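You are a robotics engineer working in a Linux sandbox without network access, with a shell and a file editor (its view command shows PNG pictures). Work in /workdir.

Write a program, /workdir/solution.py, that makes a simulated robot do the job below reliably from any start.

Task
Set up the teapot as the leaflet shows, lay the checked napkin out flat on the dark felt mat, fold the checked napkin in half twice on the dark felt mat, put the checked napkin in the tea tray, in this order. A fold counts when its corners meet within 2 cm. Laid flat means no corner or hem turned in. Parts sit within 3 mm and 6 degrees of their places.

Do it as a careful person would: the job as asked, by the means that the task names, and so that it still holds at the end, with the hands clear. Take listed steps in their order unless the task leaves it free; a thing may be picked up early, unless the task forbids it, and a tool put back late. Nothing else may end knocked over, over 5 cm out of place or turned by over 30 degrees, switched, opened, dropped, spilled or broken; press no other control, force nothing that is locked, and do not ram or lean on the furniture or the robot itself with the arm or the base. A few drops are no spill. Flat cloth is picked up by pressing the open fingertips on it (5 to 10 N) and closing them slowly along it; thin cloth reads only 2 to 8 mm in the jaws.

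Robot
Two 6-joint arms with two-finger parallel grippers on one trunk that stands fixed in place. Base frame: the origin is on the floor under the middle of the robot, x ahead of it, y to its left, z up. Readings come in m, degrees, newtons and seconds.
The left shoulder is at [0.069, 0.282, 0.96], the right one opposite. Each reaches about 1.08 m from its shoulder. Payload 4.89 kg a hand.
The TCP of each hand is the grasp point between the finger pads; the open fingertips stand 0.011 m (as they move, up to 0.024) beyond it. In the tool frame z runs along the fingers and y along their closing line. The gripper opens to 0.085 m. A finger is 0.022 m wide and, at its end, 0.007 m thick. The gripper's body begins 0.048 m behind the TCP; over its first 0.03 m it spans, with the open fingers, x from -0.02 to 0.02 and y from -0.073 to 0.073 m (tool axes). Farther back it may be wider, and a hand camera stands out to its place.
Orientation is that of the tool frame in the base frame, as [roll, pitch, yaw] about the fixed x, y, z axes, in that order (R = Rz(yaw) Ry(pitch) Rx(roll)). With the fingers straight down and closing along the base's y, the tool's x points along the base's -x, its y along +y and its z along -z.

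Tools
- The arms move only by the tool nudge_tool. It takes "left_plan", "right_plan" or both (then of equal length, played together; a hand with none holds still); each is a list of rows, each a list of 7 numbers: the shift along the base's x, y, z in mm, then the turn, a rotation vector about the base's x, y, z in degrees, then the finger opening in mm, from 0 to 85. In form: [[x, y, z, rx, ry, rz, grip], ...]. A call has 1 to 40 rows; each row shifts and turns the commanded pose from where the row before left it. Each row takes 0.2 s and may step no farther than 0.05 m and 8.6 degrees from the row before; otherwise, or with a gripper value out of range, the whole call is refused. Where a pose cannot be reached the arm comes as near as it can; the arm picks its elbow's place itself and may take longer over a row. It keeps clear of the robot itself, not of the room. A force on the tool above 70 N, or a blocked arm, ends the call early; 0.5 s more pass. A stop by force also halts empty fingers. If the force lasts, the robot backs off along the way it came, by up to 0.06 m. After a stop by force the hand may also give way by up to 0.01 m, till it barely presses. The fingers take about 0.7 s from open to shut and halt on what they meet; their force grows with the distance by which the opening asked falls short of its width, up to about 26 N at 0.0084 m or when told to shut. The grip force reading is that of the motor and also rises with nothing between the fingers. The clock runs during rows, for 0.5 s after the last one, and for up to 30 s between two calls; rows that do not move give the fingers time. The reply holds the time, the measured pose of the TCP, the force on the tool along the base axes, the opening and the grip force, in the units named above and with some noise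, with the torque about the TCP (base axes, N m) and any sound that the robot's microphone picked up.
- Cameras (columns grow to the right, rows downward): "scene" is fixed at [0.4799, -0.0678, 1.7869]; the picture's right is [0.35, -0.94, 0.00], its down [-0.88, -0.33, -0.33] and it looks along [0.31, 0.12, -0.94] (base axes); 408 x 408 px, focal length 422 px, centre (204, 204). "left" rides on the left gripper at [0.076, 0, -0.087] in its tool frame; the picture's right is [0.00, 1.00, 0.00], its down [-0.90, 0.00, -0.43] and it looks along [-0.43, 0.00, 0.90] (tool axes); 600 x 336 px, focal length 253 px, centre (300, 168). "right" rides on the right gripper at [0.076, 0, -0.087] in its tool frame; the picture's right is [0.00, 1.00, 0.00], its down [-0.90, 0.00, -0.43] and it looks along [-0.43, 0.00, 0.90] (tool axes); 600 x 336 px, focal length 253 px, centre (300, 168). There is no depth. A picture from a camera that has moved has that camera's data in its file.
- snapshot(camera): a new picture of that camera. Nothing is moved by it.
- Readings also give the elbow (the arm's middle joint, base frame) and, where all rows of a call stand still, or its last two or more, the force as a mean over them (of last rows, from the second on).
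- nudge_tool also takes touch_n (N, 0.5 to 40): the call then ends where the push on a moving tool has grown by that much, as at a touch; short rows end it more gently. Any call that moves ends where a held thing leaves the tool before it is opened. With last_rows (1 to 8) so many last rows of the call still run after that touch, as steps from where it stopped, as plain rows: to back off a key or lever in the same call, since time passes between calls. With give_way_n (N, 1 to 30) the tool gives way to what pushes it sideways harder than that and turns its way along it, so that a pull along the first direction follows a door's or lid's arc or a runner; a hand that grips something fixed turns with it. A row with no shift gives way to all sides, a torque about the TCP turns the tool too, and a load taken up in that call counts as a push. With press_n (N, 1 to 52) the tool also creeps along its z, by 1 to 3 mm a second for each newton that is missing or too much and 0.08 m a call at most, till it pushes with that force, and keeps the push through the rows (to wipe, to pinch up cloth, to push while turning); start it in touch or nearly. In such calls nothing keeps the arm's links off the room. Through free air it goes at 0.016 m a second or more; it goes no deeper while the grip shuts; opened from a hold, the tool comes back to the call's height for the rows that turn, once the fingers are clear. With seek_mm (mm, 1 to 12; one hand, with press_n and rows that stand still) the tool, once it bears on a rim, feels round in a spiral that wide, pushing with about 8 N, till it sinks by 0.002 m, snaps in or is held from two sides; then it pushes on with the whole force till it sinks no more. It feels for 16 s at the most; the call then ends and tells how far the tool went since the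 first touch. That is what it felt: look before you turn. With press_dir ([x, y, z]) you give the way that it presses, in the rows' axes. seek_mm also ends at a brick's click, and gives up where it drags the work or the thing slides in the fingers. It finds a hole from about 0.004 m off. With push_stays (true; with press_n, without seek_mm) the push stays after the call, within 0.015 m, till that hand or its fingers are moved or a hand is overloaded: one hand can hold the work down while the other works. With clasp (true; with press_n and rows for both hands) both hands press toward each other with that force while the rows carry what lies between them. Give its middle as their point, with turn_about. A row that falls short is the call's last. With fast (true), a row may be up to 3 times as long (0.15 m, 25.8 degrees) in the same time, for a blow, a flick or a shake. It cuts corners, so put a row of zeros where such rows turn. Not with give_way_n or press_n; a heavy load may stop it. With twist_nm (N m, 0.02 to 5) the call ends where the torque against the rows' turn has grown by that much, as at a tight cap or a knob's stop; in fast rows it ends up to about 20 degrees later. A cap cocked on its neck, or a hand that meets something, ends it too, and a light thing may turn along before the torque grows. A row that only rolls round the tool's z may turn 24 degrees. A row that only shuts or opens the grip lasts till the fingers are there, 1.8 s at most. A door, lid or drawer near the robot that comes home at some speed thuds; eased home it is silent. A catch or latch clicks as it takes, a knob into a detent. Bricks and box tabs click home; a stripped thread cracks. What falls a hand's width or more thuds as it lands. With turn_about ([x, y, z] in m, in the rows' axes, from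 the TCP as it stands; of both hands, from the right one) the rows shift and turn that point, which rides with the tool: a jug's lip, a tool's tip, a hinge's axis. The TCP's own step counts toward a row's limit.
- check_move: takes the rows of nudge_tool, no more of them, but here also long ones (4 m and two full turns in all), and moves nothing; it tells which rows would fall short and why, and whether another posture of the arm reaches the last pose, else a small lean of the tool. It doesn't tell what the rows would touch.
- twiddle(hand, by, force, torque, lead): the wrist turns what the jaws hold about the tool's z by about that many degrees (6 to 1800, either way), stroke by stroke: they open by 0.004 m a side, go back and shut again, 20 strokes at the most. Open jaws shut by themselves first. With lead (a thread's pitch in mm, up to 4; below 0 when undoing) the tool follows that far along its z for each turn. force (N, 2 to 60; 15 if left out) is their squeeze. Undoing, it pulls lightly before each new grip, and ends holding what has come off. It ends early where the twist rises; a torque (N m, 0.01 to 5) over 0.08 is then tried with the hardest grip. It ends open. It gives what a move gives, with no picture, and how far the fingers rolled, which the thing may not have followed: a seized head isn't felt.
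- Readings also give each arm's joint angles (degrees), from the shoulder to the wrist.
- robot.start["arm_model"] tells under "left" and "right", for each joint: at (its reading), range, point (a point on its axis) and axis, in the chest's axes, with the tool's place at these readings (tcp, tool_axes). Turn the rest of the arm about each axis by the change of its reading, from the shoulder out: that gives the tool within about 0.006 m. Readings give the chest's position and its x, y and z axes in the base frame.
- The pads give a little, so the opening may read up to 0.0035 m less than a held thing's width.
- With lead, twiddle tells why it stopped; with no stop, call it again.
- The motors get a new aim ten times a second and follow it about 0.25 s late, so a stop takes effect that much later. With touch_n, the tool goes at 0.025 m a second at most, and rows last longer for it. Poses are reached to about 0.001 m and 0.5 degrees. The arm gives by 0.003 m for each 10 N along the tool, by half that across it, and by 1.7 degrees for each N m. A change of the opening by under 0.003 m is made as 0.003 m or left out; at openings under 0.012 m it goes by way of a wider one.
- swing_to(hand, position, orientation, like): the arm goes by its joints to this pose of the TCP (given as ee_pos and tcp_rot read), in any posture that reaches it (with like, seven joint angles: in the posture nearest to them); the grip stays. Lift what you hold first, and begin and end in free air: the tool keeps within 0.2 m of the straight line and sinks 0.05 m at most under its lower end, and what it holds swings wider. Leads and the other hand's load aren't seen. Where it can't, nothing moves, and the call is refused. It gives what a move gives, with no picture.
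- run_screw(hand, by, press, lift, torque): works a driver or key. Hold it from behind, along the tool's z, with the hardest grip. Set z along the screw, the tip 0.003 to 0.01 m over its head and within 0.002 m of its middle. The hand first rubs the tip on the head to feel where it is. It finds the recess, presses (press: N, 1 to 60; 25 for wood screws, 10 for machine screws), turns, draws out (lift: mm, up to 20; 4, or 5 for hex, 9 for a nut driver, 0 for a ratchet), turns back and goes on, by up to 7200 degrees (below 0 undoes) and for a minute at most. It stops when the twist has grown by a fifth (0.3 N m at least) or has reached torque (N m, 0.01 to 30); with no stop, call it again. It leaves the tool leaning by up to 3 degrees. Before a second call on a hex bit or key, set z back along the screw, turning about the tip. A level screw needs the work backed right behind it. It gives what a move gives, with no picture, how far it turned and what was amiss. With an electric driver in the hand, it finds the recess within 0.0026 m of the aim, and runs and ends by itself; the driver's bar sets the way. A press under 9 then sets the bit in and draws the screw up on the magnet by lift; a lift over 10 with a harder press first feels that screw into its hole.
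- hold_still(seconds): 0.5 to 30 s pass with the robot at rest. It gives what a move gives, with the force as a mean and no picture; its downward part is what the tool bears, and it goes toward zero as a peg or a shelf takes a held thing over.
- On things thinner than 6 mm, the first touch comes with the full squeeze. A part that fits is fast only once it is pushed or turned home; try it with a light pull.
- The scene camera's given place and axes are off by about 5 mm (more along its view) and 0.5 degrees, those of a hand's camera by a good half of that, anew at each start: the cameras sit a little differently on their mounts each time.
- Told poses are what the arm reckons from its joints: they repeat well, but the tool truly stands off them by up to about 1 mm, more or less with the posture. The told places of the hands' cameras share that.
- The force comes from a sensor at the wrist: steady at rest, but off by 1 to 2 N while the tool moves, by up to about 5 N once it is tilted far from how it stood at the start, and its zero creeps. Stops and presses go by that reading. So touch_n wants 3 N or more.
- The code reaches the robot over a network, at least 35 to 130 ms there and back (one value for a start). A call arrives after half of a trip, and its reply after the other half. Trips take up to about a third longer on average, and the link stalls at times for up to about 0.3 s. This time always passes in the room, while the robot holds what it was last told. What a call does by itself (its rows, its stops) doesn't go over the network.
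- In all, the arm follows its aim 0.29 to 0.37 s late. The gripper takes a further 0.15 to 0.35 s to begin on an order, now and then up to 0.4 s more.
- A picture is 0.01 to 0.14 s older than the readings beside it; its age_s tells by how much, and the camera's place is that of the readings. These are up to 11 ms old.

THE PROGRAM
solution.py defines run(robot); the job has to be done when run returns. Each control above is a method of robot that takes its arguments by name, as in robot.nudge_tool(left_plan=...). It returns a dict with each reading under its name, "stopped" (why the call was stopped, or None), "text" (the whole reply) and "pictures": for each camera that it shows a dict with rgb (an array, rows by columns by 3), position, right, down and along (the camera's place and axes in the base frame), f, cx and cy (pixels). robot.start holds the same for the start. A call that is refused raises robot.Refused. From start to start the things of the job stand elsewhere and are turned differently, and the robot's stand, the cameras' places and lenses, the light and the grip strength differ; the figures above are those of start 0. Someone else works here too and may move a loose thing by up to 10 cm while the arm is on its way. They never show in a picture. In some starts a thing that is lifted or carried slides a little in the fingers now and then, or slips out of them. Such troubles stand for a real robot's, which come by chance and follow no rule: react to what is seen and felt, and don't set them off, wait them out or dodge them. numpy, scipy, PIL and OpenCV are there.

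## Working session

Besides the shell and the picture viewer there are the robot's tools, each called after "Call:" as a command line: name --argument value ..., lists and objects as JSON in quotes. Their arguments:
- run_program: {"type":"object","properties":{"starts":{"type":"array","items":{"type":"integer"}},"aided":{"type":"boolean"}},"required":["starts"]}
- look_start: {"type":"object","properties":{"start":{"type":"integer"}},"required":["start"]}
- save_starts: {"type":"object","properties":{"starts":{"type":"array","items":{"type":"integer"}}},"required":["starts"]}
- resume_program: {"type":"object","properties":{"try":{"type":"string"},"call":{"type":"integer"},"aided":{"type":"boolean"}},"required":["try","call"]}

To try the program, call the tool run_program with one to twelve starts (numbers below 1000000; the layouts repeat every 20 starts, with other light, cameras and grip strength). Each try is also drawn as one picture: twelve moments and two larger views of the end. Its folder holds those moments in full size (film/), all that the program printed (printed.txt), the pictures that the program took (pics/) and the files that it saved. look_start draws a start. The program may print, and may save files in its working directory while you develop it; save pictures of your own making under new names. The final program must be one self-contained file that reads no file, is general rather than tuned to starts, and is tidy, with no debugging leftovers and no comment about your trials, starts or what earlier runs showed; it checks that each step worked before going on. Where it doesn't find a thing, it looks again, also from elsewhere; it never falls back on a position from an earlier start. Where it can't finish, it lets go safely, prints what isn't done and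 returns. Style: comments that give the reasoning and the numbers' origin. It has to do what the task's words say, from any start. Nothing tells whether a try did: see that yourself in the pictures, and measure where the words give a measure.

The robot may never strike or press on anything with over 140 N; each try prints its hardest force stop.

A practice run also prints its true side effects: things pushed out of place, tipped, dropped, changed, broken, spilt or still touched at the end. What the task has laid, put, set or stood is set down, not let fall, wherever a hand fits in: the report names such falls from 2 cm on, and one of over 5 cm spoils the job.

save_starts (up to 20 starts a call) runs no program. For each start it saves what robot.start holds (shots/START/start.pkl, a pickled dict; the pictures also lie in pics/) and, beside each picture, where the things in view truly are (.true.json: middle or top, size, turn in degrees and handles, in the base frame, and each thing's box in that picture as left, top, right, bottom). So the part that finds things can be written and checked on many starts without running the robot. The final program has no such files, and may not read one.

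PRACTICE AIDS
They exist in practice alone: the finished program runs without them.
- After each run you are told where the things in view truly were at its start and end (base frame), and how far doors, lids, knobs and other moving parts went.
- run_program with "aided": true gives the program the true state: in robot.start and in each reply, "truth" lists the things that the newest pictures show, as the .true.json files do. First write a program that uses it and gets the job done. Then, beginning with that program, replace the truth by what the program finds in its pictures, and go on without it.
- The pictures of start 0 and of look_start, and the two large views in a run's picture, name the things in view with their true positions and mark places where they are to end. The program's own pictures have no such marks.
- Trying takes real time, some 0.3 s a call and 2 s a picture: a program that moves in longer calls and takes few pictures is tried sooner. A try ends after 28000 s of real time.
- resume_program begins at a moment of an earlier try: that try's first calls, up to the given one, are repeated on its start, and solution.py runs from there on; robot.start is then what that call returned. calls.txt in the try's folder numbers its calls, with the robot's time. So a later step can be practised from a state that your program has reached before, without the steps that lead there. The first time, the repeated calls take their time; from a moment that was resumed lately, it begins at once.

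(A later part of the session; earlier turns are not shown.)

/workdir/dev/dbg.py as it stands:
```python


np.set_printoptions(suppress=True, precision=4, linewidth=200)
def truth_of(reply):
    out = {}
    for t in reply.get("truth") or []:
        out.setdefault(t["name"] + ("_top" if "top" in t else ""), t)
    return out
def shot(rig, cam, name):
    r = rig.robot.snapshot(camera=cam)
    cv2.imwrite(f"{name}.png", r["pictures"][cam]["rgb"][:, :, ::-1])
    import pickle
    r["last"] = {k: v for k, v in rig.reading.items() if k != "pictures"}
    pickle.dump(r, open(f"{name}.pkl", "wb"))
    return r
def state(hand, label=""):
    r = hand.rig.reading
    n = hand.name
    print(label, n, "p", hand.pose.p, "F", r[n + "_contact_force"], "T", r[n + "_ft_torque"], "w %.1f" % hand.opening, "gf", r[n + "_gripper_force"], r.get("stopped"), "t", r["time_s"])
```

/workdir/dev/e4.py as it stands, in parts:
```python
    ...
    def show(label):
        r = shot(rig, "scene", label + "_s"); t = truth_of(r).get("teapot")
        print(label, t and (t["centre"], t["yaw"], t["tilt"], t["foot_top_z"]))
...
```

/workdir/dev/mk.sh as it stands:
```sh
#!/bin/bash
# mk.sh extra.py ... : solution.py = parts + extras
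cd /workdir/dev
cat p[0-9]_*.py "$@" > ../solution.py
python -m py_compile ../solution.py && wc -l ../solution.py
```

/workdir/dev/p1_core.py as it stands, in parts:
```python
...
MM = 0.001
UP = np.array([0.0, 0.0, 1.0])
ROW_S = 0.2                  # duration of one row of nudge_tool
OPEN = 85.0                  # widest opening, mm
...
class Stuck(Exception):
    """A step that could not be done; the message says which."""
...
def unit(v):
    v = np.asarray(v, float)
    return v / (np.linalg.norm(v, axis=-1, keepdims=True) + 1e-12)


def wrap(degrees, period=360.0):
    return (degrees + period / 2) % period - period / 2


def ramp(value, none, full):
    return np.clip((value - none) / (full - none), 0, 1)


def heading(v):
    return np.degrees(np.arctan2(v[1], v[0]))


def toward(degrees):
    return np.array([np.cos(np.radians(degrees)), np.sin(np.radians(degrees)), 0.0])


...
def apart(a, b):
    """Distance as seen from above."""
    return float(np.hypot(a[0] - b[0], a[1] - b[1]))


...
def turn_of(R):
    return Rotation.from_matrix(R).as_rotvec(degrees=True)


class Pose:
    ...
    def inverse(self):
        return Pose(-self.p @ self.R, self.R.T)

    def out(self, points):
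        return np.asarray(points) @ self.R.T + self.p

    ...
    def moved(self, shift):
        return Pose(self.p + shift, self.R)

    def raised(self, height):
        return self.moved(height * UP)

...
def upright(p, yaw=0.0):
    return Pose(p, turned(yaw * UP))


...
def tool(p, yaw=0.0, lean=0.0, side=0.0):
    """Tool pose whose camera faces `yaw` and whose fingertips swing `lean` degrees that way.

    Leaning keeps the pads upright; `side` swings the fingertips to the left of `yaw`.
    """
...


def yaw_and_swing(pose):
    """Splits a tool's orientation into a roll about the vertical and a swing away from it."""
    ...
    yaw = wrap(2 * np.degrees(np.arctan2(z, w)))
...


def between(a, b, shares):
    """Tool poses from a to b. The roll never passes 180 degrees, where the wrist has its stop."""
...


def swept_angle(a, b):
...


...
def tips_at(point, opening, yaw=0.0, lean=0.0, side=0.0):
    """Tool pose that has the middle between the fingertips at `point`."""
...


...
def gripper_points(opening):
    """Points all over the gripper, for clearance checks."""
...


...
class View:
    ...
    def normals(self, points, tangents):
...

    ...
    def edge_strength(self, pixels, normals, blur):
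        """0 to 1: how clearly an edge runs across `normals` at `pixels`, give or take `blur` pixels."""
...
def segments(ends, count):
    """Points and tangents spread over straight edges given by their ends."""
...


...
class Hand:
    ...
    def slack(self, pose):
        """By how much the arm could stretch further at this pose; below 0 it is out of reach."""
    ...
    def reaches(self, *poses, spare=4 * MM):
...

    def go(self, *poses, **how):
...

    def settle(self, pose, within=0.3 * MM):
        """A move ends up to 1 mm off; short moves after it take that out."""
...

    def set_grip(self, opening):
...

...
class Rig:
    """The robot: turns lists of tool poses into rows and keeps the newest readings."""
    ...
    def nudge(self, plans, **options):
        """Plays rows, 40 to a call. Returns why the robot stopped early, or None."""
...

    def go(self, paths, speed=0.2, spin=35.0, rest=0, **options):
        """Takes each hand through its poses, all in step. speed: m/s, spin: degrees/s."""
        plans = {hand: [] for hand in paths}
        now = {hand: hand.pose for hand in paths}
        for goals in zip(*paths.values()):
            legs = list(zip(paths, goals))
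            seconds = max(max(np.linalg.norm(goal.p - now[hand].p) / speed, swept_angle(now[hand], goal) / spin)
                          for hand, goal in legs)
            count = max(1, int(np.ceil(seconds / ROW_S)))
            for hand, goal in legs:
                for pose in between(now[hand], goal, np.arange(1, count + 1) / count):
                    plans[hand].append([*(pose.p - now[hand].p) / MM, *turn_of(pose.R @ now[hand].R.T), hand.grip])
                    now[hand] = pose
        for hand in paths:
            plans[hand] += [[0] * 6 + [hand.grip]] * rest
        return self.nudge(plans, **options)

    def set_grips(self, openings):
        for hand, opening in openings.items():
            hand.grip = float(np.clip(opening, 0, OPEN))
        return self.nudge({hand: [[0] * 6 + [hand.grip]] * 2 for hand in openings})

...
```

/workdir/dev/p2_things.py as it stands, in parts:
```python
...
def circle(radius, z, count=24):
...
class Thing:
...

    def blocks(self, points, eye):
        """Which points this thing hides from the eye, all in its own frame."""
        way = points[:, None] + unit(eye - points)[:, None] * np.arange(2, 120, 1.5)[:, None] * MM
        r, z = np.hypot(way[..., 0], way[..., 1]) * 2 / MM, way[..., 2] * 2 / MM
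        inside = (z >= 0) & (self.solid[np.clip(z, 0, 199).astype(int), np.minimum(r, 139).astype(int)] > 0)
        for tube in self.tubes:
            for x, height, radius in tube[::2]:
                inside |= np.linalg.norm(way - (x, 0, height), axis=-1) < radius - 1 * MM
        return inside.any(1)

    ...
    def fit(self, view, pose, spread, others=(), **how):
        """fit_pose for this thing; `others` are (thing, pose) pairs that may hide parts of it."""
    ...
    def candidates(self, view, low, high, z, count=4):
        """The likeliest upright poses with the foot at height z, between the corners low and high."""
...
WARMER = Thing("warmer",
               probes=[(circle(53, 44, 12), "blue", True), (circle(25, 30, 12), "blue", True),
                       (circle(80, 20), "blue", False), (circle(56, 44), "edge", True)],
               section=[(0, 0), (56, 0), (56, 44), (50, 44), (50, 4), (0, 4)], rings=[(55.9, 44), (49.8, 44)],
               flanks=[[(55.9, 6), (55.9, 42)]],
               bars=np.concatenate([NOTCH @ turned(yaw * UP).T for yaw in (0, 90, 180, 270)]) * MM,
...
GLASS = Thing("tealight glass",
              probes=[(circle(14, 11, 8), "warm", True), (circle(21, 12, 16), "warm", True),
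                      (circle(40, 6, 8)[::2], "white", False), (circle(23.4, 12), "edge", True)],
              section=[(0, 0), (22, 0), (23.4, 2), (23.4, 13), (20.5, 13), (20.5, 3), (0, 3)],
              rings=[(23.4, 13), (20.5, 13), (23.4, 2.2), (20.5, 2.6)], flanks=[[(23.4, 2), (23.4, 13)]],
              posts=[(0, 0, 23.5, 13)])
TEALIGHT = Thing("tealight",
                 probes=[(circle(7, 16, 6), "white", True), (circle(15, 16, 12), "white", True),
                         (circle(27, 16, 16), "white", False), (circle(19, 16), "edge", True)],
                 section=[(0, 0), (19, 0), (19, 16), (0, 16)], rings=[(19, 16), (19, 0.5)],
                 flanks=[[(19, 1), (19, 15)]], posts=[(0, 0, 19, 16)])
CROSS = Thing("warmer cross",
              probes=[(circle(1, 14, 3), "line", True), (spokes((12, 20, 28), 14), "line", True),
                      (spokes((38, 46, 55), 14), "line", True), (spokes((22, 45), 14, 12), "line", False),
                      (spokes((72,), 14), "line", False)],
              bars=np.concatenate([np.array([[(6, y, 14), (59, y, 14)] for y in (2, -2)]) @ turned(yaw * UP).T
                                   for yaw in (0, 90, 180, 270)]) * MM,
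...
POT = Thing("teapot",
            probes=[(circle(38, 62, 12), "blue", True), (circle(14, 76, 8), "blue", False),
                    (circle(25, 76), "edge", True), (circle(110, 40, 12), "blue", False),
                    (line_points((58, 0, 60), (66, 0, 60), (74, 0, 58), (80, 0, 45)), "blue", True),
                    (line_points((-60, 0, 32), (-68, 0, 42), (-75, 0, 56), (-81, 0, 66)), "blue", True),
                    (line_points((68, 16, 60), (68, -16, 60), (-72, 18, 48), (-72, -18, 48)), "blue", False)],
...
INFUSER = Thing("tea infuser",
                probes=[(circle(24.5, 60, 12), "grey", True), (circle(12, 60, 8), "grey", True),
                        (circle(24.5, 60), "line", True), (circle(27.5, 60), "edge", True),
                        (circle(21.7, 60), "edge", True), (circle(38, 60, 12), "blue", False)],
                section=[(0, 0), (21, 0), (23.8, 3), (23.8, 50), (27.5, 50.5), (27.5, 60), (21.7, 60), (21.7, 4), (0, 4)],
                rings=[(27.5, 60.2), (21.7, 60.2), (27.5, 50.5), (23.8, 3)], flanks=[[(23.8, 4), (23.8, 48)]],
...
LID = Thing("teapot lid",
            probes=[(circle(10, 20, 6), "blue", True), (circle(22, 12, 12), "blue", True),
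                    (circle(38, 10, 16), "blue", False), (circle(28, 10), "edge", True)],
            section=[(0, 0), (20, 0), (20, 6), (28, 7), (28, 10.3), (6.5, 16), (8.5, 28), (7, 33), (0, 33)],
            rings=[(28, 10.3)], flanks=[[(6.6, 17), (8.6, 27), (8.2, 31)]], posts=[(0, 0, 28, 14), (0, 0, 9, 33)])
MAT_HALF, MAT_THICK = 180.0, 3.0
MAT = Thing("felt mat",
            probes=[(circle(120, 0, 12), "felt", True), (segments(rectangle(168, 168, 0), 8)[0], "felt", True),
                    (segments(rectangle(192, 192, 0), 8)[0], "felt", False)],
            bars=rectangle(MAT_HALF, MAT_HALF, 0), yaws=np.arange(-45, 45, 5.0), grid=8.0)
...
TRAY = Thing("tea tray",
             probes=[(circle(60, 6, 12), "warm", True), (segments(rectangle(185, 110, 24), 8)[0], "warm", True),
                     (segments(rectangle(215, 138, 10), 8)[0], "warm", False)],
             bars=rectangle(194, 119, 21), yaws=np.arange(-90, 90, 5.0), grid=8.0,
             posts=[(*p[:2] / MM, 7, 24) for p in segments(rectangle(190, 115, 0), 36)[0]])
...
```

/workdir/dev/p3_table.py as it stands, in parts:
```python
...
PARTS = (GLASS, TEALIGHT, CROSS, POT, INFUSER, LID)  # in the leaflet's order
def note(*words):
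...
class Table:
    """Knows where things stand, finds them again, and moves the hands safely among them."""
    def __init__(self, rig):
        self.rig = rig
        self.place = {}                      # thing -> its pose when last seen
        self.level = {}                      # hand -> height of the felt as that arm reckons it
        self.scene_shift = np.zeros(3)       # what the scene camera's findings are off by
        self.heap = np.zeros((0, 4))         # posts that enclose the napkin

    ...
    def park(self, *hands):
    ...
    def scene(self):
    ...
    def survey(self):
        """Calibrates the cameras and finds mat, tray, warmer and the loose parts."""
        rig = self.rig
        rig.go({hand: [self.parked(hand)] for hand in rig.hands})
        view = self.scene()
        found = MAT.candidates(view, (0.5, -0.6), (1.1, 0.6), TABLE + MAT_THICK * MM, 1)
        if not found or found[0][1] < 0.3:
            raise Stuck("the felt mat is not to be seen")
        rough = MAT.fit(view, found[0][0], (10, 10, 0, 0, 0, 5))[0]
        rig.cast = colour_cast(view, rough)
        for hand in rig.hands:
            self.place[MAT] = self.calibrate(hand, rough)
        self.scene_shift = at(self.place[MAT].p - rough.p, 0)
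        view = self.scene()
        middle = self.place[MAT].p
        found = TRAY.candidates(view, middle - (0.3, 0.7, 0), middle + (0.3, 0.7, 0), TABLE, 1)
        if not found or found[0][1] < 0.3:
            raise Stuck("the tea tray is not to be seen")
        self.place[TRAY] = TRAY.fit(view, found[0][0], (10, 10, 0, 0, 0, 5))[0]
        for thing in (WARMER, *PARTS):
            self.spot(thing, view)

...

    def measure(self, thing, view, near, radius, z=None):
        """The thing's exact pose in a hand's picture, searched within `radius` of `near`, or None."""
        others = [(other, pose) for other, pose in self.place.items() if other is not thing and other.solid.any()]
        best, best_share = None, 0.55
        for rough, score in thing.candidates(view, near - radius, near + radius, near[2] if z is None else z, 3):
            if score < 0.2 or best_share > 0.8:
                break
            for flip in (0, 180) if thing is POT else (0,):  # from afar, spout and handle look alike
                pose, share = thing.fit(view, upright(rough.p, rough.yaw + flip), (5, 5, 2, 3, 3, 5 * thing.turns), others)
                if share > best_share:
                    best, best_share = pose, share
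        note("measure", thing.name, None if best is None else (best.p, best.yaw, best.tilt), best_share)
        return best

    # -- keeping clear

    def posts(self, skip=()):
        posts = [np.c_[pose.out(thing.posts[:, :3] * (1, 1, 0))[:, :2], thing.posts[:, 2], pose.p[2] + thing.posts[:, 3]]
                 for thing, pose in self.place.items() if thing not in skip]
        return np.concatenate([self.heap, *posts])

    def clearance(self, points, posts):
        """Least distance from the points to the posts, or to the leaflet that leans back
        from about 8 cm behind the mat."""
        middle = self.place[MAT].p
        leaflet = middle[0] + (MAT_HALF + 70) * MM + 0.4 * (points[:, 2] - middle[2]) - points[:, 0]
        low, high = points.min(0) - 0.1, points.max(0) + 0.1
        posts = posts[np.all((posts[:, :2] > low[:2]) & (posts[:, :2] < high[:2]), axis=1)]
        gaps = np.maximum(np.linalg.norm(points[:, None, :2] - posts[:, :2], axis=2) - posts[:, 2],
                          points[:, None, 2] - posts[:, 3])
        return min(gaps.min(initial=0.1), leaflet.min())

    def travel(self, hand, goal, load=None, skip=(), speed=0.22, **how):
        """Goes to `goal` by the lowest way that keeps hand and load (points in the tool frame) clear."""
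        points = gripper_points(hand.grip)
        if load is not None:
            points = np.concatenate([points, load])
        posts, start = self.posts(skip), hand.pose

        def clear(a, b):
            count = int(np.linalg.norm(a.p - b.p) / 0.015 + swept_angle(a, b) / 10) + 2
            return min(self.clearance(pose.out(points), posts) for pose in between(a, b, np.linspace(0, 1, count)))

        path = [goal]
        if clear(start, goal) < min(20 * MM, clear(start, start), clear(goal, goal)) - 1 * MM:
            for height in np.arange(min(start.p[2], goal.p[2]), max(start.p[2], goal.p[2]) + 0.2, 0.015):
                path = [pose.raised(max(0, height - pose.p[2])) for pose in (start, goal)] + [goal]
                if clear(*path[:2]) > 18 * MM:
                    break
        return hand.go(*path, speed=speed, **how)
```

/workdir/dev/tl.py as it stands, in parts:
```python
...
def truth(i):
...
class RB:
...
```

```bash
cd /workdir/dev; python - <<'E'
s=open('p3_table.py').read()
s=s[:s.index("    def travel(self")]
s+='''    def route(self, start, via, goal, points, posts, margin):
        """Poses from start by way of `via` to goal, each raised as far as the posts ask, and those raises."""
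        run = np.cumsum([0, apart(start.p, via), apart(via, goal.p) + 1e-6])
        shares = np.linspace(0, 1, int(max(run[2] / 0.015, swept_angle(start, goal) / 6, abs(start.p[2] - goal.p[2]) / 0.02)) + 2)
        poses = between(start, goal, shares)
        raises = []
        for pose, share in zip(poses, shares):
            pose.p[:2] = [np.interp(share * run[2], run, corners) for corners in zip(start.p[:2], via, goal.p[:2])]
            spots = pose.out(points)
            near = posts[np.linalg.norm(posts[:, :2] - pose.p[:2], axis=1) < 0.2 + posts[:, 2]]
            over = np.linalg.norm(spots[:, None, :2] - near[:, :2], axis=2) < near[:, 2] + margin
            raises.append((near[:, 3] + 0.6 * margin - spots[:, 2:])[over].max(initial=0))
        # The arm rounds corners, so it climbs two steps early and not much steeper than 45 degrees.
        steps = np.abs(np.subtract.outer(*[np.arange(len(poses))] * 2))
        raises = (np.array(raises) - 0.02 * np.maximum(steps - 1, 0)).max(1)
        return [pose.raised(height) for pose, height in zip(poses, raises)], raises

    def travel(self, hand, goal, load=None, skip=(), land=True):
        """Goes to `goal` over or round what stands about; without `land` it stays above what is there.

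        A load (points in the tool frame) goes slowly and by the lowest way, so that it does
        not fall far if it slips. Returns why the move stopped early, or None.
        """
        start, posts, points = hand.pose, self.posts(skip), gripper_points(hand.opening)
        vias, margin, speed = [start.p[:2]], 25 * MM, 0.22
        if load is not None:
            points, margin, speed = np.concatenate([points, load]), 14 * MM, 0.1
            middle, way = (start.p + goal.p) / 2, goal.p - start.p
            vias += [(middle + along * way + aside * unit(np.cross(UP, way)))[:2]
                     for along in (-0.5, -0.25, 0, 0.25, 0.5) for aside in (-0.18, -0.12, -0.06, 0.06, 0.12, 0.18)]

        def cost(route):
            poses, raises = route
            lengths = np.linalg.norm(np.diff([pose.p for pose in poses], axis=0), axis=1)
            beyond = min(pose.p[0] for pose in poses) < min(start.p[0], goal.p[0], self.front + 0.04) - 0.01
            return lengths @ (1 + (raises[1:] / 0.025) ** 2) + 10 * beyond + 10 * (not hand.reaches(*poses, spare=0))

        poses, raises = min((self.route(start, via, goal, points, posts, margin) for via in vias), key=cost)
        legs = [[poses[0]]] * bool(raises[0] > 3 * MM) + [poses[1:]] + [[goal]] * bool(land and raises[-1] > 0)
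        for leg in legs:
            stopped = hand.go(*leg, speed=speed)
            if stopped:
                return stopped
        return None
'''
s=s.replace('''        self.scene_shift = at(self.place[MAT].p - rough.p, 0)
''','''        self.scene_shift = at(self.place[MAT].p - rough.p, 0)
        self.front = self.place[MAT].p[0] - (MAT_HALF + 35) * MM
''')
s=s.replace('''        self.heap = np.zeros((0, 4)) ''','''        self.front = 0.0                     # x of the table's near edge
        self.heap = np.zeros((0, 4)) ''')
open('p3_table.py','w').write(s)

s=open('p1_core.py').read()
old=s[s.index("    def go(self, paths"):s.index("    def set_grips")]
new='''    def go(self, paths, speed=0.2, spin=35.0, rest=0, **options):
        """Takes each hand through its poses, all in step. speed: m/s, spin: degrees/s."""
        paths = {hand: [hand.pose, *poses] for hand, poses in paths.items()}
        seconds = np.max([[max(np.linalg.norm(b.p - a.p) / speed, swept_angle(a, b) / spin)
                           for a, b in zip(poses, poses[1:])] for poses in paths.values()], axis=0)
        clock = np.r_[0, np.cumsum(seconds + 1e-6)]
        ticks = np.interp(np.linspace(0, clock[-1], int(np.ceil(clock[-1] / ROW_S)) + 1), clock, range(len(clock)))
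        plans = {}
        for hand, poses in paths.items():
            legs = np.minimum(ticks.astype(int), len(poses) - 2)
            stops = [between(poses[leg], poses[leg + 1], [tick - leg])[0] for leg, tick in zip(legs, ticks)]
            plans[hand] = [[*(b.p - a.p) / MM, *turn_of(b.R @ a.R.T), hand.grip] for a, b in zip(stops, stops[1:])]
            plans[hand] += [[0] * 6 + [hand.grip]] * rest
        return self.nudge(plans, **options)

'''
s=s.replace(old,new)
open('p1_core.py','w').write(s)
E
cat > p4_tea.py <<'E'


# ---------------------------------------------------------------- setting up the teapot

class Step:
    """One panel of the leaflet. Lengths in mm.

    on, seat: what the part goes on and how far above that its foot ends; entry: how far above
    the seat it first meets an edge; width: what the jaws read on it; tips: how far above its
    foot the lowest corner of the fingertips goes; lean: the most that the tool may lean at the
    seat; turns: the turns against the warmer that are right, if it is not round.
    """

    def __init__(self, on, seat, entry, width, tips, lean, turns=None):
        self.on, self.seat, self.entry, self.width = on, seat * MM, entry * MM, width
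        self.tips, self.lean, self.turns = tips * MM, lean, turns


STEPS = {GLASS: Step(WARMER, seat=4, entry=3, width=46.8, tips=4.5, lean=20),
         TEALIGHT: Step(GLASS, seat=3, entry=10, width=38, tips=8, lean=20),
         CROSS: Step(WARMER, seat=36, entry=8, width=4, tips=3, lean=25, turns=(0, 90, 180, 270)),
         POT: Step(WARMER, seat=50, entry=0, width=6.5, tips=70.5, lean=15, turns=(-90,)),
         INFUSER: Step(POT, seat=25.5, entry=50.5, width=55, tips=49.5, lean=25),
         LID: Step(INFUSER, seat=53, entry=7, width=17, tips=16.5, lean=25)}
PLAY = 16.0        # the jaws open this much wider than the part, mm
LOOK = 55 * MM     # a picture from this far back shows the whole part clear of the fingers
CARRY = 10 * MM    # how high things are carried where the way is free


class Grasp:
    """A way to take a part: the tool's pose in the part's frame."""

    def __init__(self, thing, pose, yaw, lean, side=0):
        step = STEPS[thing]
        self.thing, self.yaw, self.lean, self.side = thing, yaw, lean, side
        point = (step.tips + 11 * MM * abs(np.sin(np.radians(lean))) * (thing is not POT)) * UP
        if thing is CROSS:  # by one arm, clear of the two that cross it
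            point = point - 22 * MM * toward(yaw) * (-1 if lean < 0 else 1)
        if thing is POT:  # the belly is wider than the jaws, so by the rim, one finger inside
            point = point + 26.3 * MM * side * toward(yaw + 90)
        level = upright(pose.p, pose.yaw)
        self.tool = level.inverse() @ tips_at(pose.p + point, step.width, yaw, lean)

    def at(self, pose):
        return upright(pose.p, pose.yaw) @ self.tool

    def again(self, pose, planned):
        """The same grasp on the part as it was measured from close by."""
        turn = wrap(pose.yaw - planned.yaw, 90) if self.thing is CROSS else 0
        return Grasp(self.thing, pose, self.yaw + turn, self.lean, self.side)


def backed(pose, distance=LOOK):
    return pose.moved(-distance * pose.R[:, 2])


def outline_points(thing):
    """Points round a thing's foot, for carrying it clear of others."""
    return np.concatenate([circle(r / MM, 0, 12 if r > 15 * MM else 4) + (x, y, 0) for x, y, r, _ in thing.posts])


class TeaSet:
    """Builds the set up in the leaflet's order. Only the right arm reaches the warmer."""

    def __init__(self, table):
        self.table, self.rig, self.place = table, table.rig, table.place
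        self.seated = [WARMER]

    def set_up(self):
        self.measure_warmer()
        for thing in PARTS:
            for _ in range(6):
                if self.install(thing):
                    self.seated.append(thing)
                    break
            else:
                raise Stuck(f"the {thing.name} is not in its place")

    def measure_warmer(self):
        hand = self.rig.right
        if WARMER not in self.place:
            raise Stuck("the warmer is not to be seen")
        rough = self.place[WARMER]
        for aside in (0, 25, -25):
            yaw = heading(rough.p - hand.base) + aside
            self.table.travel(hand, backed(tips_at(rough.p + 0.05 * UP - 0.02 * toward(yaw), OPEN, yaw, 10), 0.04))
            view = hand.view()
            found = self.table.measure(WARMER, view, rough.p, 0.03)
            if found:
                # The notches, found by trying them all round, say how the cross and the spout lie.
                points, tangents = segments(WARMER.bars, 3)
                turns = [upright(found.p, yaw) for yaw in np.arange(-45, 45, 1.0)]
                scores = [view.edge_strength(*view.normals(turn.out(points)[None], tangents @ turn.R.T), 0.7).mean()
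                          for turn in turns]
                self.place[WARMER] = WARMER.fit(view, turns[int(np.argmax(scores))], (2, 2, 2, 0, 0, 1), reaches=(2, 1.5, 1.5))[0]
                note("warmer", self.place[WARMER].p, self.place[WARMER].yaw, np.sort(scores)[[-1, -8]])
                return
        raise Stuck("the warmer is not to be made out")

    def seat(self, thing, turn=0.0):
        step = STEPS[thing]
        return upright(self.place[step.on].p + step.seat * UP, self.place[WARMER].yaw + turn)

    def sits(self, thing, pose):
        """Within 2 mm and 4 degrees, which leaves 1 mm and 2 degrees for the error of measuring."""
        seat, turns = self.seat(thing), STEPS[thing].turns
        askew = min(abs(wrap(pose.yaw - seat.yaw - turn)) for turn in turns) if turns else 0
        note("sits", thing.name, (pose.p - seat.p) / MM, askew, pose.tilt)
        return apart(pose.p, seat.p) < 2 * MM and abs(pose.p[2] - seat.p[2]) < 2 * MM and max(askew, pose.tilt) < 4

    # -- planning

    def grasps(self, thing, pose, hand):
        """The grasps that this hand reaches with room to spare, the best first."""
        step, azimuth = STEPS[thing], heading(pose.p - hand.base)
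        yaws = wrap(pose.yaw + np.arange(0, 360, 90)) if thing is CROSS else wrap(azimuth + np.arange(-150, 151, 15))
        points = gripper_points(step.width + PLAY)
        skip = [thing] + [other for other in self.seated if other is not WARMER or thing not in (GLASS, TEALIGHT)]
        posts, ground = self.table.posts(skip), self.table.ground(pose.p, hand)
        found = []
        for yaw, lean, side in itertools.product(yaws, range(0, 41, 5), (1, -1) if thing is POT else (0,)):
            # Leaning only serves the reach, so it is always away from the robot.
            lean *= 1 if abs(wrap(yaw - azimuth)) <= 90 else -1
            grasp = Grasp(thing, pose, yaw, lean, side)
            goal = grasp.at(pose)
            if hand.reaches(goal, goal.raised(0.02), backed(goal)) and abs(lean) <= (30 if thing is POT else 40):
                room = min(self.table.clearance(tool_pose.out(points), posts) for tool_pose in (goal, backed(goal, LOOK / 2)))
                if room > 3 * MM and goal.out(points[-27:])[:, 2].min() > ground + 10 * MM:
                    found.append((abs(lean) / 10 + abs(wrap(yaw - azimuth)) / 60 + 3 * ramp(room, 20 * MM, 0), grasp))
        return [grasp for _, grasp in sorted(found, key=lambda pair: pair[0])]

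    def way_in(self, grasp):
        """The part's pose in its seat with which the right arm gets it there in this grasp, or None."""
        hand, thing = self.rig.right, grasp.thing
        step = STEPS[thing]
        if abs(grasp.lean) > step.lean:
            return None
        turns = step.turns
        if turns is None:
            ahead = heading(self.seat(thing).p - hand.base) - yaw_and_swing(grasp.tool)[0] - self.place[WARMER].yaw
            turns = [ahead] if grasp.lean >= 0 else [ahead + 150, ahead - 150]
        for turn in turns:
            goal = grasp.at(self.seat(thing, turn))
            if hand.reaches(goal, goal.raised(step.entry + 0.01), goal.raised(0.035), spare=8 * MM):
                return self.seat(thing, turn)
        return None

    def free_spots(self, thing, pose, shun=None):
        """Places on the mat with room round them and in easy reach of the right arm, the nearest first."""
        mat, posts = self.place[MAT], self.table.posts([thing])
        steps = np.arange(-0.12, 0.121, 0.02)
        spots = [upright(mat.out((x, y, 0)), pose.yaw) for x in steps for y in steps]
        spots = [spot for spot in spots if apart(spot.p, self.rig.right.base) < 0.87 and apart(spot.p, pose.p) > 0.02
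                 and (shun is None or apart(spot.p, shun) > 0.17)
                 and self.table.clearance(spot.out(outline_points(thing)), posts) > 20 * MM]
        return sorted(spots, key=lambda spot: apart(spot.p, pose.p))

    def relay(self, thing, shun=None):
        """(hand, grasp, place) that brings a part to a better place on the mat, or None."""
        pose = self.place[thing]
        options = [(hand, grasp) for hand in self.rig.hands for grasp in self.grasps(thing, pose, hand)[:4]]
        points, posts = gripper_points(STEPS[thing].width + PLAY), self.table.posts([thing])
        for spot in self.free_spots(thing, pose, shun):
            for hand, grasp in sorted(options, key=lambda option: abs(option[1].lean)):
                spot = upright(at(spot.p, self.table.level[hand]), spot.yaw)
                goal = grasp.at(spot)
                if hand.reaches(goal, backed(goal)) and self.table.clearance(goal.out(points), posts) > 10 * MM:
                    return hand, grasp, spot
        return None

    def plan(self, thing):
        """The next move for this part: into its seat, else nearer, else a neighbour out of the way."""
        pose, hand = self.place[thing], self.rig.right
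        for grasp in self.grasps(thing, pose, hand):
            seat = self.way_in(grasp)
            if seat:
                return hand, grasp, seat
        neighbours = sorted((other for other in PARTS if other is not thing and other not in self.seated
                             and other in self.place), key=lambda other: apart(self.place[other].p, pose.p))
        for other in (thing, *neighbours[:2]):
            move = self.relay(other, None if other is thing else pose.p)
            if move:
                return move
        raise Stuck(f"no hand gets at the {thing.name}")
E
cat > t8.py <<'E'
from lib import *
import time,sys
N={'tealight glass':GLASS,'tealight':TEALIGHT,'warmer cross':CROSS,'teapot':POT,'tea infuser':INFUSER,'teapot lid':LID}
def world(i):
    T=truth(i); rig=Rig(RB(start(i))); tb=Table(rig); c=T['dark felt mat_top']['top']
    tb.place[MAT]=upright(c); tb.place[TRAY]=upright(at(T['tea tray_top']['top'],.74)); tb.place[WARMER]=upright((.971,c[1]-.33,.746))
    tb.level={h:.743 for h in rig.hands}; tb.front=.613
    for n,th in N.items(): tb.place[th]=upright(at(T[n]['centre'],T[n]['foot_top_z'][0]),T[n]['yaw'])
    return tb
if __name__=='__main__':
  for i in range(20):
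    tb=world(i); ts=TeaSet(tb); line=f'{i:2d}'; t0=time.time()
    for th in PARTS:
        line+=' |'
        for k in range(5):
            try: h,g,P=ts.plan(th)
            except Stuck as e: line+=' STUCK'; break
            done=P.p[2]>.749
            line+=f" {g.thing.name.split()[-1][:4]}:{h.name[0]} y{g.yaw:.0f} l{g.lean}"+(f">{yaw_and_swing(g.at(P))[0]:.0f}" if done else f" ->{apart(P.p,tb.place[g.thing].p)*100:.0f}cm")
            tb.place[g.thing]=P
            if done: break
        ts.seated.append(th)
    print(line,'%.0fs'%(time.time()-t0))
E
python t8.py
```

```text
 0 | glas:r y27 l5>10 | teal:r y34 l5>10 | cros:r y25 l0>0 | teap:l y-33 l5 ->24cm teap:r y10 l5>80 | infu:r y26 l10>10 | lid:r y33 l10>10 3s
 1 | glas:r y34 l0>4 | teal:r y27 l5>4 | cros:r y42 l0>0 | teap:l y-24 l5 ->12cm teap:r y93 l0>-109 | infu:r y17 l10>4 | lid:r y21 l10>4 3s
 2 | glas:r y18 l0>4 | teal:r y36 l5>4 | cros:r y35 l0>-0 | teap:l y-25 l20 ->24cm teap:r y37 l0>-73 | infu:r y19 l10>4 | lid:r y30 l10>4 3s
 3 | glas:r y28 l0>4 | teal:r y78 l5>4 | cros:r y15 l0>-0 | teap:r y25 l15>-67 | infu:r y16 l10>4 | lid:r y22 l10>4 2s
 4 | glas:r y20 l0>-3 | teal:r y12 l0>-3 | cros:r y-12 l0>-0 | teap:r y-9 l5 ->8cm teap:r y-24 l0>115 | infu:r y16 l10>-3 | lid:r y11 l10>-3 3s
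 5 | glas:r y23 l0>4 | teal:r y12 l5>4 | cros:r y-1 l0>-0 | teap:r y27 l15>43 | infu:r y22 l10>4 | lid:r y17 l10>4 2s
 6 | glas:r y47 l0>4 | lid:r y21 l0 ->3cm lid:l y-36 l0 ->2cm lid:l y-35 l0 ->2cm lid:l y-36 l0 ->2cm lid:l y-35 l0 ->2cm | cros:r y-2 l0>-0 | teap:r y27 l10>27 | infu:r y27 l10>4 | lid:r y23 l10>4 13s
 7 | glas:r y29 l0>4 | teal:r y18 l20>4 | cros:r y24 l0>-0 | teap:l y-21 l10 ->16cm teap:r y33 l0>98 | infu:r y20 l10>4 | lid:r y25 l10>4 3s
 8 | glas:r y32 l0>4 | teal:r y24 l5>4 | cros:r y0 l0>-0 | teap:l y-36 l5 ->14cm teap:r y15 l0>127 | infu:r y21 l10>4 | lid:r y20 l10>4 3s
 9 | glas:r y15 l0>-3 | teal:r y43 l0>-3 | cros:r y9 l0>0 | teap:r y23 l10>66 | infu:r y12 l10>-3 | lid:r y12 l10>-3 3s
10 | glas:r y25 l0>4 | teal:r y49 l5>4 | cros:r y36 l0>-0 | teap:r y26 l15>24 | infu:r y17 l10>4 | lid:r y18 l10>4 3s
11 | glas:r y24 l0>4 | teal:r y21 l5>4 | cros:r y73 l0>-0 | teap:r y27 l10>27 | infu:r y17 l10>4 | lid:r y23 l25>4 3s
12 | glas:r y21 l0>4 | teal:r y19 l5>4 | cros:r y59 l0>0 | teap:r y31 l10>-62 | infu:r y19 l20>4 | lid:r y30 l10>4 2s
13 | glas:r y25 l0>4 | teal:r y81 l5>4 | cros:r y37 l0>0 | teap:l y-40 l10 ->12cm teap:r y-30 l0>125 | infu:r y17 l10>4 | lid:r y19 l10>4 4s
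14 | glas:r y17 l0>1 | teal:r y13 l10>1 | cros:r y-16 l0>0 | teap:r y22 l15>-64 | infu:r y14 l10>1 | lid:r y31 l10>1 2s
15 | glas:r y53 l10>7 | teal:r y66 l5>7 | cros:r y9 l0>0 | teap:l y-39 l5 ->12cm teap:r y86 l0>-93 | infu:r y34 l10>7 | lid:r y26 l10>7 4s
16 | glas:r y19 l0>4 | teal:r y73 l5>4 | cros:r y53 l0>-0 | teap:l y-21 l15 ->19cm teap:r y33 l0>66 | infu:r y22 l10>4 | lid:r y24 l10>4 4s
17 | glas:r y30 l0>4 | teal:r y73 l5>4 | cros:r y5 l0>0 | teap:l y-36 l5 ->15cm teap:r y63 l0>-112 | infu:r y22 l10>4 | lid:r y22 l10>4 4s
18 | glas:r y23 l0>4 | teal:r y31 l5>4 | cros:r y-3 l0>0 | teap:r y29 l15>32 | infu:r y18 l10>4 | lid:r y23 l10>4 2s
19 | glas:r y65 l0>4 | teal:r y25 l5>4 | cros:r y75 l0>0 | teap:l y-25 l20 ->16cm teap:r y30 l0>-67 | infu:r y19 l10>4 | lid:r y23 l10>4 3s
```

```bash
cd /workdir/dev; python - <<'E'
s=open('p4_tea.py').read()
s=s[:s.index("    def free_spots")]
s=s.replace('''    def grasps(self, thing, pose, hand):
        """The grasps that this hand reaches with room to spare, the best first."""
        step, azimuth''','''    def grasps(self, thing, hand, without=None):
        """The grasps that this hand reaches with room to spare, the best first."""
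        pose = self.place[thing]
        step, azimuth''')
s=s.replace("skip = [thing] + [other","skip = [thing, without] + [other")
s+='''    def relay(self, thing, wanted):
        """(hand, grasp, place): the shortest move of a part to a free place on the mat that `wanted` likes."""
        pose, posts, points = self.place[thing], self.table.posts([thing]), gripper_points(STEPS[thing].width + PLAY)
        options = [(hand, grasp) for hand in self.rig.hands for grasp in self.grasps(thing, hand)[:4]]
        steps = np.arange(-0.12, 0.121, 0.02)
        spots = [self.place[MAT].out((x, y, 0)) for x in steps for y in steps]
        for spot in sorted(spots, key=lambda spot: apart(spot, pose.p)) if options else ():
            for turn in (0, 45, -45) if thing is POT else (0,):
                goal = upright(spot, pose.yaw + turn)
                if self.table.clearance(goal.out(outline_points(thing)), posts) < 20 * MM or not wanted(goal):
                    continue
                for hand, grasp in sorted(options, key=lambda option: abs(option[1].lean)):
                    goal = upright(at(spot, self.table.level[hand]), goal.yaw)
                    held = grasp.at(goal)
                    if hand.reaches(held, backed(held)) and self.table.clearance(held.out(points), posts) > 10 * MM:
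                        return hand, grasp, goal
        return None

    def plan(self, thing):
        """The next move for this part: into its seat, else nearer, else a neighbour out of the way."""
        pose, right = self.place[thing], self.rig.right
        for grasp in self.grasps(thing, right):
            seat = self.way_in(grasp)
            if seat:
                return right, grasp, seat
        move = self.relay(thing, lambda goal: apart(goal.p, right.base) < 0.87 and apart(goal.p, pose.p) > 0.03)
        others = [other for other in PARTS if other is not thing and other in self.place and other not in self.seated]
        for other in sorted(others, key=lambda other: apart(self.place[other].p, pose.p))[:2]:
            if move:
                break
            points = gripper_points(STEPS[thing].width + PLAY)
            needs = [grasp.at(pose).out(points) for hand in self.rig.hands for grasp in self.grasps(thing, hand, other)[:6]]
            move = self.relay(other, lambda goal: any(self.table.clearance(need, other.posts_at(goal)) > 15 * MM
                                                      for need in needs))
        if not move:
            raise Stuck(f"no hand gets at the {thing.name}")
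        return move
'''
open('p4_tea.py','w').write(s)
s=open('p3_table.py').read()
old=s[s.index("        posts = [np.c_[pose.out"):s.index("    def clearance")]
s=s.replace(old,'''        return np.concatenate([self.heap, *(thing.posts_at(pose) for thing, pose in self.place.items() if thing not in skip)])

''')
open('p3_table.py','w').write(s)
s=open('p2_things.py').read()
s=s.replace('''    def blocks(self, points, eye):''','''    def posts_at(self, pose):
        feet = pose.out(self.posts[:, :3] * (1, 1, 0))
        return np.c_[feet[:, :2], self.posts[:, 2], feet[:, 2] + self.posts[:, 3]]

    def blocks(self, points, eye):''')
open('p2_things.py','w').write(s)
E
python t8.py | sed -n '1p;7p;8p'
```

```text
 0 | glas:r y27 l5>10 | teal:r y34 l5>10 | cros:r y25 l0>0 | teap:l y-33 l5 ->24cm teap:r y10 l5>80 | infu:r y26 l10>10 | lid:r y33 l10>10 4s
 6 | glas:r y47 l0>4 | teap:l y-56 l5 ->6cm teal:r y53 l30 ->16cm teal:r y66 l5>4 | cros:r y-2 l0>-0 | teap:r y27 l0>72 | infu:r y27 l10>4 | lid:r y21 l10>4 5s
 7 | glas:r y29 l0>4 | teal:r y18 l20>4 | cros:r y24 l0>-0 | teap:l y-21 l10 ->16cm teap:r y33 l0>98 | infu:r y20 l10>4 | lid:r y25 l10>4 3s
```

```bash
cd /workdir/dev; python - <<'E'
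s=open('p4_tea.py').read()
old=s[s.index("        for thing in PARTS:\n            for _ in range(6)"):s.index("    def measure_warmer")]
s=s.replace(old,'''        for thing in PARTS:
            for _ in range(10):  # a part takes one move, or up to three with relays; the rest are second tries
                if self.move(*self.approach(thing)):
                    self.seated.append(thing)
                    break
            else:
                raise Stuck(f"the {thing.name} is not in its place")
        self.table.park()

''')
s+='''
    # -- doing

    def find_loose(self):
        """Finds the parts that are still to go in anew: someone may have moved them."""
        self.table.park()
        view = self.table.scene()
        for thing in PARTS:
            if thing not in self.seated and not self.on_warmer(thing) and not self.table.spot(thing, view):
                self.place.pop(thing, None)

    def on_warmer(self, thing):
        return thing in self.place and apart(self.place[thing].p, self.place[WARMER].p) < 0.04

    def approach(self, thing):
        """Plans the next move and brings the hand to where it sees the part lie as planned."""
        for attempt in range(8):
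            if not self.on_warmer(thing) and (attempt == 0 or thing not in self.place):
                self.find_loose()
            if thing not in self.place:
                self.table.search(thing)
            hand, grasp, goal = self.plan(thing)
            part, planned = grasp.thing, self.place[grasp.thing]
            self.table.park(*(other for other in self.rig.hands if other is not hand))
            hand.set_grip(STEPS[part].width + PLAY)
            self.table.travel(hand, backed(grasp.at(planned)))
            view = hand.view()
            if self.on_warmer(part):
                pose = self.table.refit(part, view, planned)
            else:
                pose = self.table.measure(part, view, planned.p, 0.025, self.table.ground(planned.p, hand))
            if pose is None:
                del self.place[part]
                self.place.pop(thing, None)
                continue
            self.place[part] = pose
            turn = wrap(pose.yaw - planned.yaw, 90 if part is CROSS else 360) * part.turns
            if apart(pose.p, planned.p) < 10 * MM and abs(turn) < 10:
                return hand, grasp.again(pose, planned), goal
        raise Stuck(f"the {thing.name} is not to be found")

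    def holds(self, hand, thing):
        """The pads give by up to 3.5 mm; empty jaws go on to 9 mm under the width, or shut."""
        width = STEPS[thing].width
        return max(width - 5, 1.5) < hand.opening < width + 4

    def let_go(self, hand, thing):
        hand.set_grip(STEPS[thing].width + 12)
        hand.go(backed(hand.pose, 0.02), speed=0.05)
        hand.go(backed(hand.pose, LOOK - 0.02), speed=0.1, rest=1)

    def in_hand(self, hand, thing, held):
        """The part's pose in the tool frame; it shifts as the jaws close and may slide later."""
        view = hand.view()
        pose = self.table.refit(thing, view, view.gripper @ held)
        return held if pose is None else view.gripper.inverse() @ pose

    def move(self, hand, grasp, goal):
        """Takes a part and puts it at `goal`. Tells whether it then sits in its seat."""
        thing, step = grasp.thing, STEPS[grasp.thing]
        into_seat = apart(goal.p, self.place[WARMER].p) < 0.02
        start = grasp.at(self.place[thing])
        hand.go(backed(start, 0.02), speed=0.1)
        hand.settle(backed(start, 0.02), within=0.5 * MM)
        if not hand.go(start, touch_n=5):
            hand.set_grip(step.width - 9)  # 9 mm short gives the full squeeze
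        note("take", thing.name, hand.name, grasp.yaw, grasp.lean, hand.opening, self.rig.reading["stopped"])
        if not self.holds(hand, thing):
            self.let_go(hand, thing)
            return False

        # A steep grip on the pot's rim does not last, so on the mat the pot only skims the felt.
        lift = 3 * MM if thing is POT and not into_seat else CARRY
        hand.go(start.raised(lift), speed=0.04, rest=1)
        held = self.in_hand(hand, thing, grasp.tool.inverse())
        over = grasp.at(goal).raised(lift)
        self.table.travel(hand, over, held.out(outline_points(thing)), skip=[thing], land=not into_seat)
        if self.holds(hand, thing):
            if into_seat:
                self.insert(hand, thing, held, goal)
            else:
                hand.go(over.raised(-lift - 3 * MM), speed=0.01, touch_n=4)
        arrived = self.holds(hand, thing)
        last = hand.pose @ held
        self.let_go(hand, thing)
        if arrived and not into_seat:
            self.place[thing] = upright(last.p, last.yaw)
            return False
        pose = self.table.refit(thing, hand.view(), goal) if apart(last.p, goal.p) < 0.03 else None
        if pose is None:
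            del self.place[thing]
            return False
        self.place[thing] = pose
        return into_seat and self.sits(thing, pose)

    def insert(self, hand, thing, held, seat):
        """Lowers the held part into its seat; where it meets an edge it tries a little to each side."""
        step = STEPS[thing]
        for aside in np.array([(0, 0), (0, 0), (1, 0), (-1, 0), (0, 1), (0, -1)]) * 1.3 * MM:
            held = self.in_hand(hand, thing, held)
            goal = seat.moved(at(aside, 0)) @ held.inverse()
            above = goal.raised(step.entry + 3 * MM)
            hand.go(above.raised(max(0, hand.pose.p[2] - above.p[2])), above, speed=0.06)
            hand.settle(above)
            hand.go(goal.raised(-2.5 * MM), speed=0.01, touch_n=4)
            gap = hand.pose.p[2] - goal.p[2]
            note("insert", thing.name, "gap", gap / MM, "tilt", (hand.pose @ held).tilt, "slack", hand.slack(above))
            # The fingers meet the glass's rim 2 mm before the tealight is down.
            if gap < (4.5 if thing is TEALIGHT else 2.0) * MM or not self.holds(hand, thing):
                return
            hand.go(above, speed=0.03, rest=1)
        hand.go(goal, speed=0.01, touch_n=4)
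'''
open('p4_tea.py','w').write(s)
s=open('p3_table.py').read()
old=s[s.index("    def measure(self"):s.index("    # -- keeping clear")]
new='''    def others(self, thing):
        return [(other, pose) for other, pose in self.place.items() if other is not thing and other.solid.any()]

    def measure(self, thing, view, near, radius, z=None):
        """The thing's exact pose in a hand's picture, searched within `radius` of `near`, or None."""
        best, best_share = None, 0.55
        for rough, score in thing.candidates(view, near - radius, near + radius, near[2] if z is None else z, 3):
            if score < 0.2 or best_share > 0.75:
                break
            for flip in (0, 180) if thing is POT else (0,):  # from afar, spout and handle look alike
                pose, share = thing.fit(view, upright(rough.p, rough.yaw + flip), (5, 5, 2, 3, 3, 5 * thing.turns),
                                        self.others(thing), reaches=(6, 4, 2.5, 1.5, 1.5))
                if share > best_share:
                    best, best_share = pose, share
        note("measure", thing.name, None if best is None else (best.p, best.yaw, best.tilt), best_share)
        return best

    def refit(self, thing, view, pose):
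        """The exact pose of a thing that is known to a few millimetres, or None if it is not there."""
        best, best_share = None, 0.45
        for shift in np.array([(0, 0, 0), (0, 0, -1), (1, 0, 0), (-1, 0, 0), (0, 1, 0), (0, -1, 0), (0, 0, 1)]) * 2.5 * MM:
            fit, share = thing.fit(view, pose, (3, 3, 3, 3, 3, 4 * thing.turns), self.others(thing),
                                   reaches=(5, 3, 2, 1.5, 1.5), start=pose.moved(shift))
            if share > best_share + 0.02:
                best, best_share = fit, share
            if best_share > 0.85:
                break
        note("refit", thing.name, None if best is None else ((best.p - pose.p) / MM, wrap(best.yaw - pose.yaw), best.tilt), best_share)
        return best

    def search(self, thing):
        """Looks the table over with the hands' cameras for a part that the scene camera does not show."""
        middle = self.place[MAT].p
        for hand, aside in ((self.rig.right, 0.0), (self.rig.right, -0.28), (self.rig.left, 0.12), (self.rig.left, 0.35)):
            for ahead in (-0.1, 0.08):
                spot = middle + (ahead, aside, 0)
                self.travel(hand, tool(spot + (-0.05, 0, 0.17), 0, 5))
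                view = hand.view()
                pose = self.measure(thing, view, spot, 0.2, self.ground(spot, hand))
                if pose:
                    self.place[thing] = pose
                    return
            self.park(hand)
        raise Stuck(f"the {thing.name} is not to be found")

'''
s=s.replace(old,new)
open('p3_table.py','w').write(s)
E
cat > e5.py <<'E'
def note(*words):
    print(*[round(float(w), 3) if isinstance(w, (float, np.floating)) else w for w in words])
def run(robot):
    rig = Rig(robot); table = Table(rig); table.survey()
    try:
        TeaSet(table).set_up()
    except Stuck as e:
        print("STUCK", e)
E
./mk.sh dbg.py e5.py
```

```text
1232 ../solution.py
```

Call:
run_program --starts '[0]' --aided true

```text
start 0: the program ran to its end; ended at 525 s after 329 calls; force stops 0; side effects: none; picture: runs/007_start0/film.png
truly, at the start (base frame, m): tealight glass middle [0.765, -0.06, 0.749], turned -12.0 degrees; tealight middle [0.672, -0.007, 0.751], turned 19.0 degrees; warmer cross middle [0.703, 0.22, 0.75], turned 25.0 degrees; teapot middle [0.952, 0.131, 0.781], turned -160.0 degrees; tea infuser middle [0.86, -0.037, 0.773], turned 97.0 degrees; teapot lid middle [0.784, 0.054, 0.759], turned -47.0 degrees; checked napkin middle [0.793, 0.402, 0.757], its own corners [[0.72, 0.49, 0.741], [0.764, 0.375, 0.743], [0.844, 0.32, 0.784], [0.82, 0.459, 0.741]], 30% lying open; dark felt mat top [0.828, 0.07, 0.743], turned 180.0 degrees; tea tray top [0.843, -0.26, 0.746], turned 180.0 degrees; tea tray middle [0.843, -0.26, 0.752], turned -90.0 degrees
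truly, at the end (base frame, m): warmer cross middle [0.971, -0.261, 0.789], turned 0.0 degrees; teapot middle [0.97, -0.261, 0.834], turned -90.0 degrees; tea infuser middle [0.97, -0.262, 0.852], turned 83.0 degrees; teapot lid middle [0.971, -0.262, 0.891], turned -70.0 degrees; checked napkin middle [0.793, 0.402, 0.757], its own corners [[0.72, 0.49, 0.741], [0.764, 0.375, 0.743], [0.844, 0.32, 0.784], [0.82, 0.459, 0.741]], 30% lying open; dark felt mat top [0.828, 0.07, 0.743], turned 180.0 degrees; tea tray top [0.843, -0.26, 0.746], turned 180.0 degrees
refit warmer cross (array([-0.1523,  0.0553, -0.394 ]), np.float64(0.2895274870635376), np.float64(0.4808597399789194)) 0.966
sits warmer cross [-0.1523  0.0553 -0.394 ] 0.29 0.481
measure teapot (array([0.9516, 0.1294, 0.7419]), np.float64(16.52738902023896), np.float64(0.948439891536831)) 0.725
take teapot left -18.103 5 6.8 None
refit teapot (array([-0.2264,  0.5158,  0.3538]), np.float64(3.077442023389324), np.float64(0.9067809266324041)) 0.745
measure teapot (array([0.7069, 0.1324, 0.7445]), np.float64(-158.85081391253337), np.float64(1.685030550833364)) 0.812
measure teapot (array([0.7072, 0.1304, 0.7446]), np.float64(-163.15677867712236), np.float64(1.5074872119311853)) 0.851
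take teapot right 10.489 5 6.8 None
refit teapot (array([-0.0986,  0.7827, -0.4941]), np.float64(1.745040737087578), np.float64(0.6202638909023138)) 0.835
refit teapot (array([-0.3229, -0.3875, -1.4325]), np.float64(-0.06940495542528424), np.float64(0.49096765217971083)) 0.856
insert teapot gap -0.989 tilt 0.335 slack 0.015
refit teapot (array([-0.4249, -0.9787, -0.5135]), np.float64(0.40120549438847775), np.float64(0.5013977405554174)) 0.872
sits teapot [-0.4249 -0.9787 -0.5135] 0.401 0.501
measure tea infuser (array([ 0.8613, -0.0361,  0.7432]), np.float64(-0.004407402730273011), np.float64(1.1083488581522174)) 0.955
take tea infuser right 25.466 10 53.7 None
refit tea infuser (array([-0.326 , -0.1347, -0.8073]), np.float64(-0.0031586786485320317), np.float64(1.0136590445364164)) 0.952
refit tea infuser (array([ 0.1402,  0.0249, -0.0939]), np.float64(0.0007417363537740584), np.float64(0.9905486674878313)) 0.952
insert tea infuser gap -0.043 tilt 0.309 slack 0.013
refit tea infuser (array([-0.4262, -0.6341,  0.1532]), np.float64(-0.00046248067263832127), np.float64(0.35667212391893943)) 0.94
sits tea infuser [-0.4262 -0.6341  0.1532] 0 0.357
measure teapot lid (array([0.7835, 0.0547, 0.7436]), np.float64(0.00012521422757916267), np.float64(0.26429721953438046)) 0.983
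take teapot lid right 33.174 10 17.7 None
refit teapot lid (array([ 0.1017, -0.0675,  0.002 ]), np.float64(-4.115239252655556e-05), np.float64(0.3163803949791609)) 0.941
refit teapot lid (array([-0.5449, -0.0642, -0.7103]), np.float64(-0.012560267362601962), np.float64(1.5634220846880902)) 0.882
insert teapot lid gap 0.31 tilt 0.269 slack 0.017
refit teapot lid (array([0.5094, 0.2996, 0.6368]), np.float64(0.00028121379270373836), np.float64(0.28016798206735166)) 0.867
sits teapot lid [0.5094 0.2996 0.6368] 0 0.28
```

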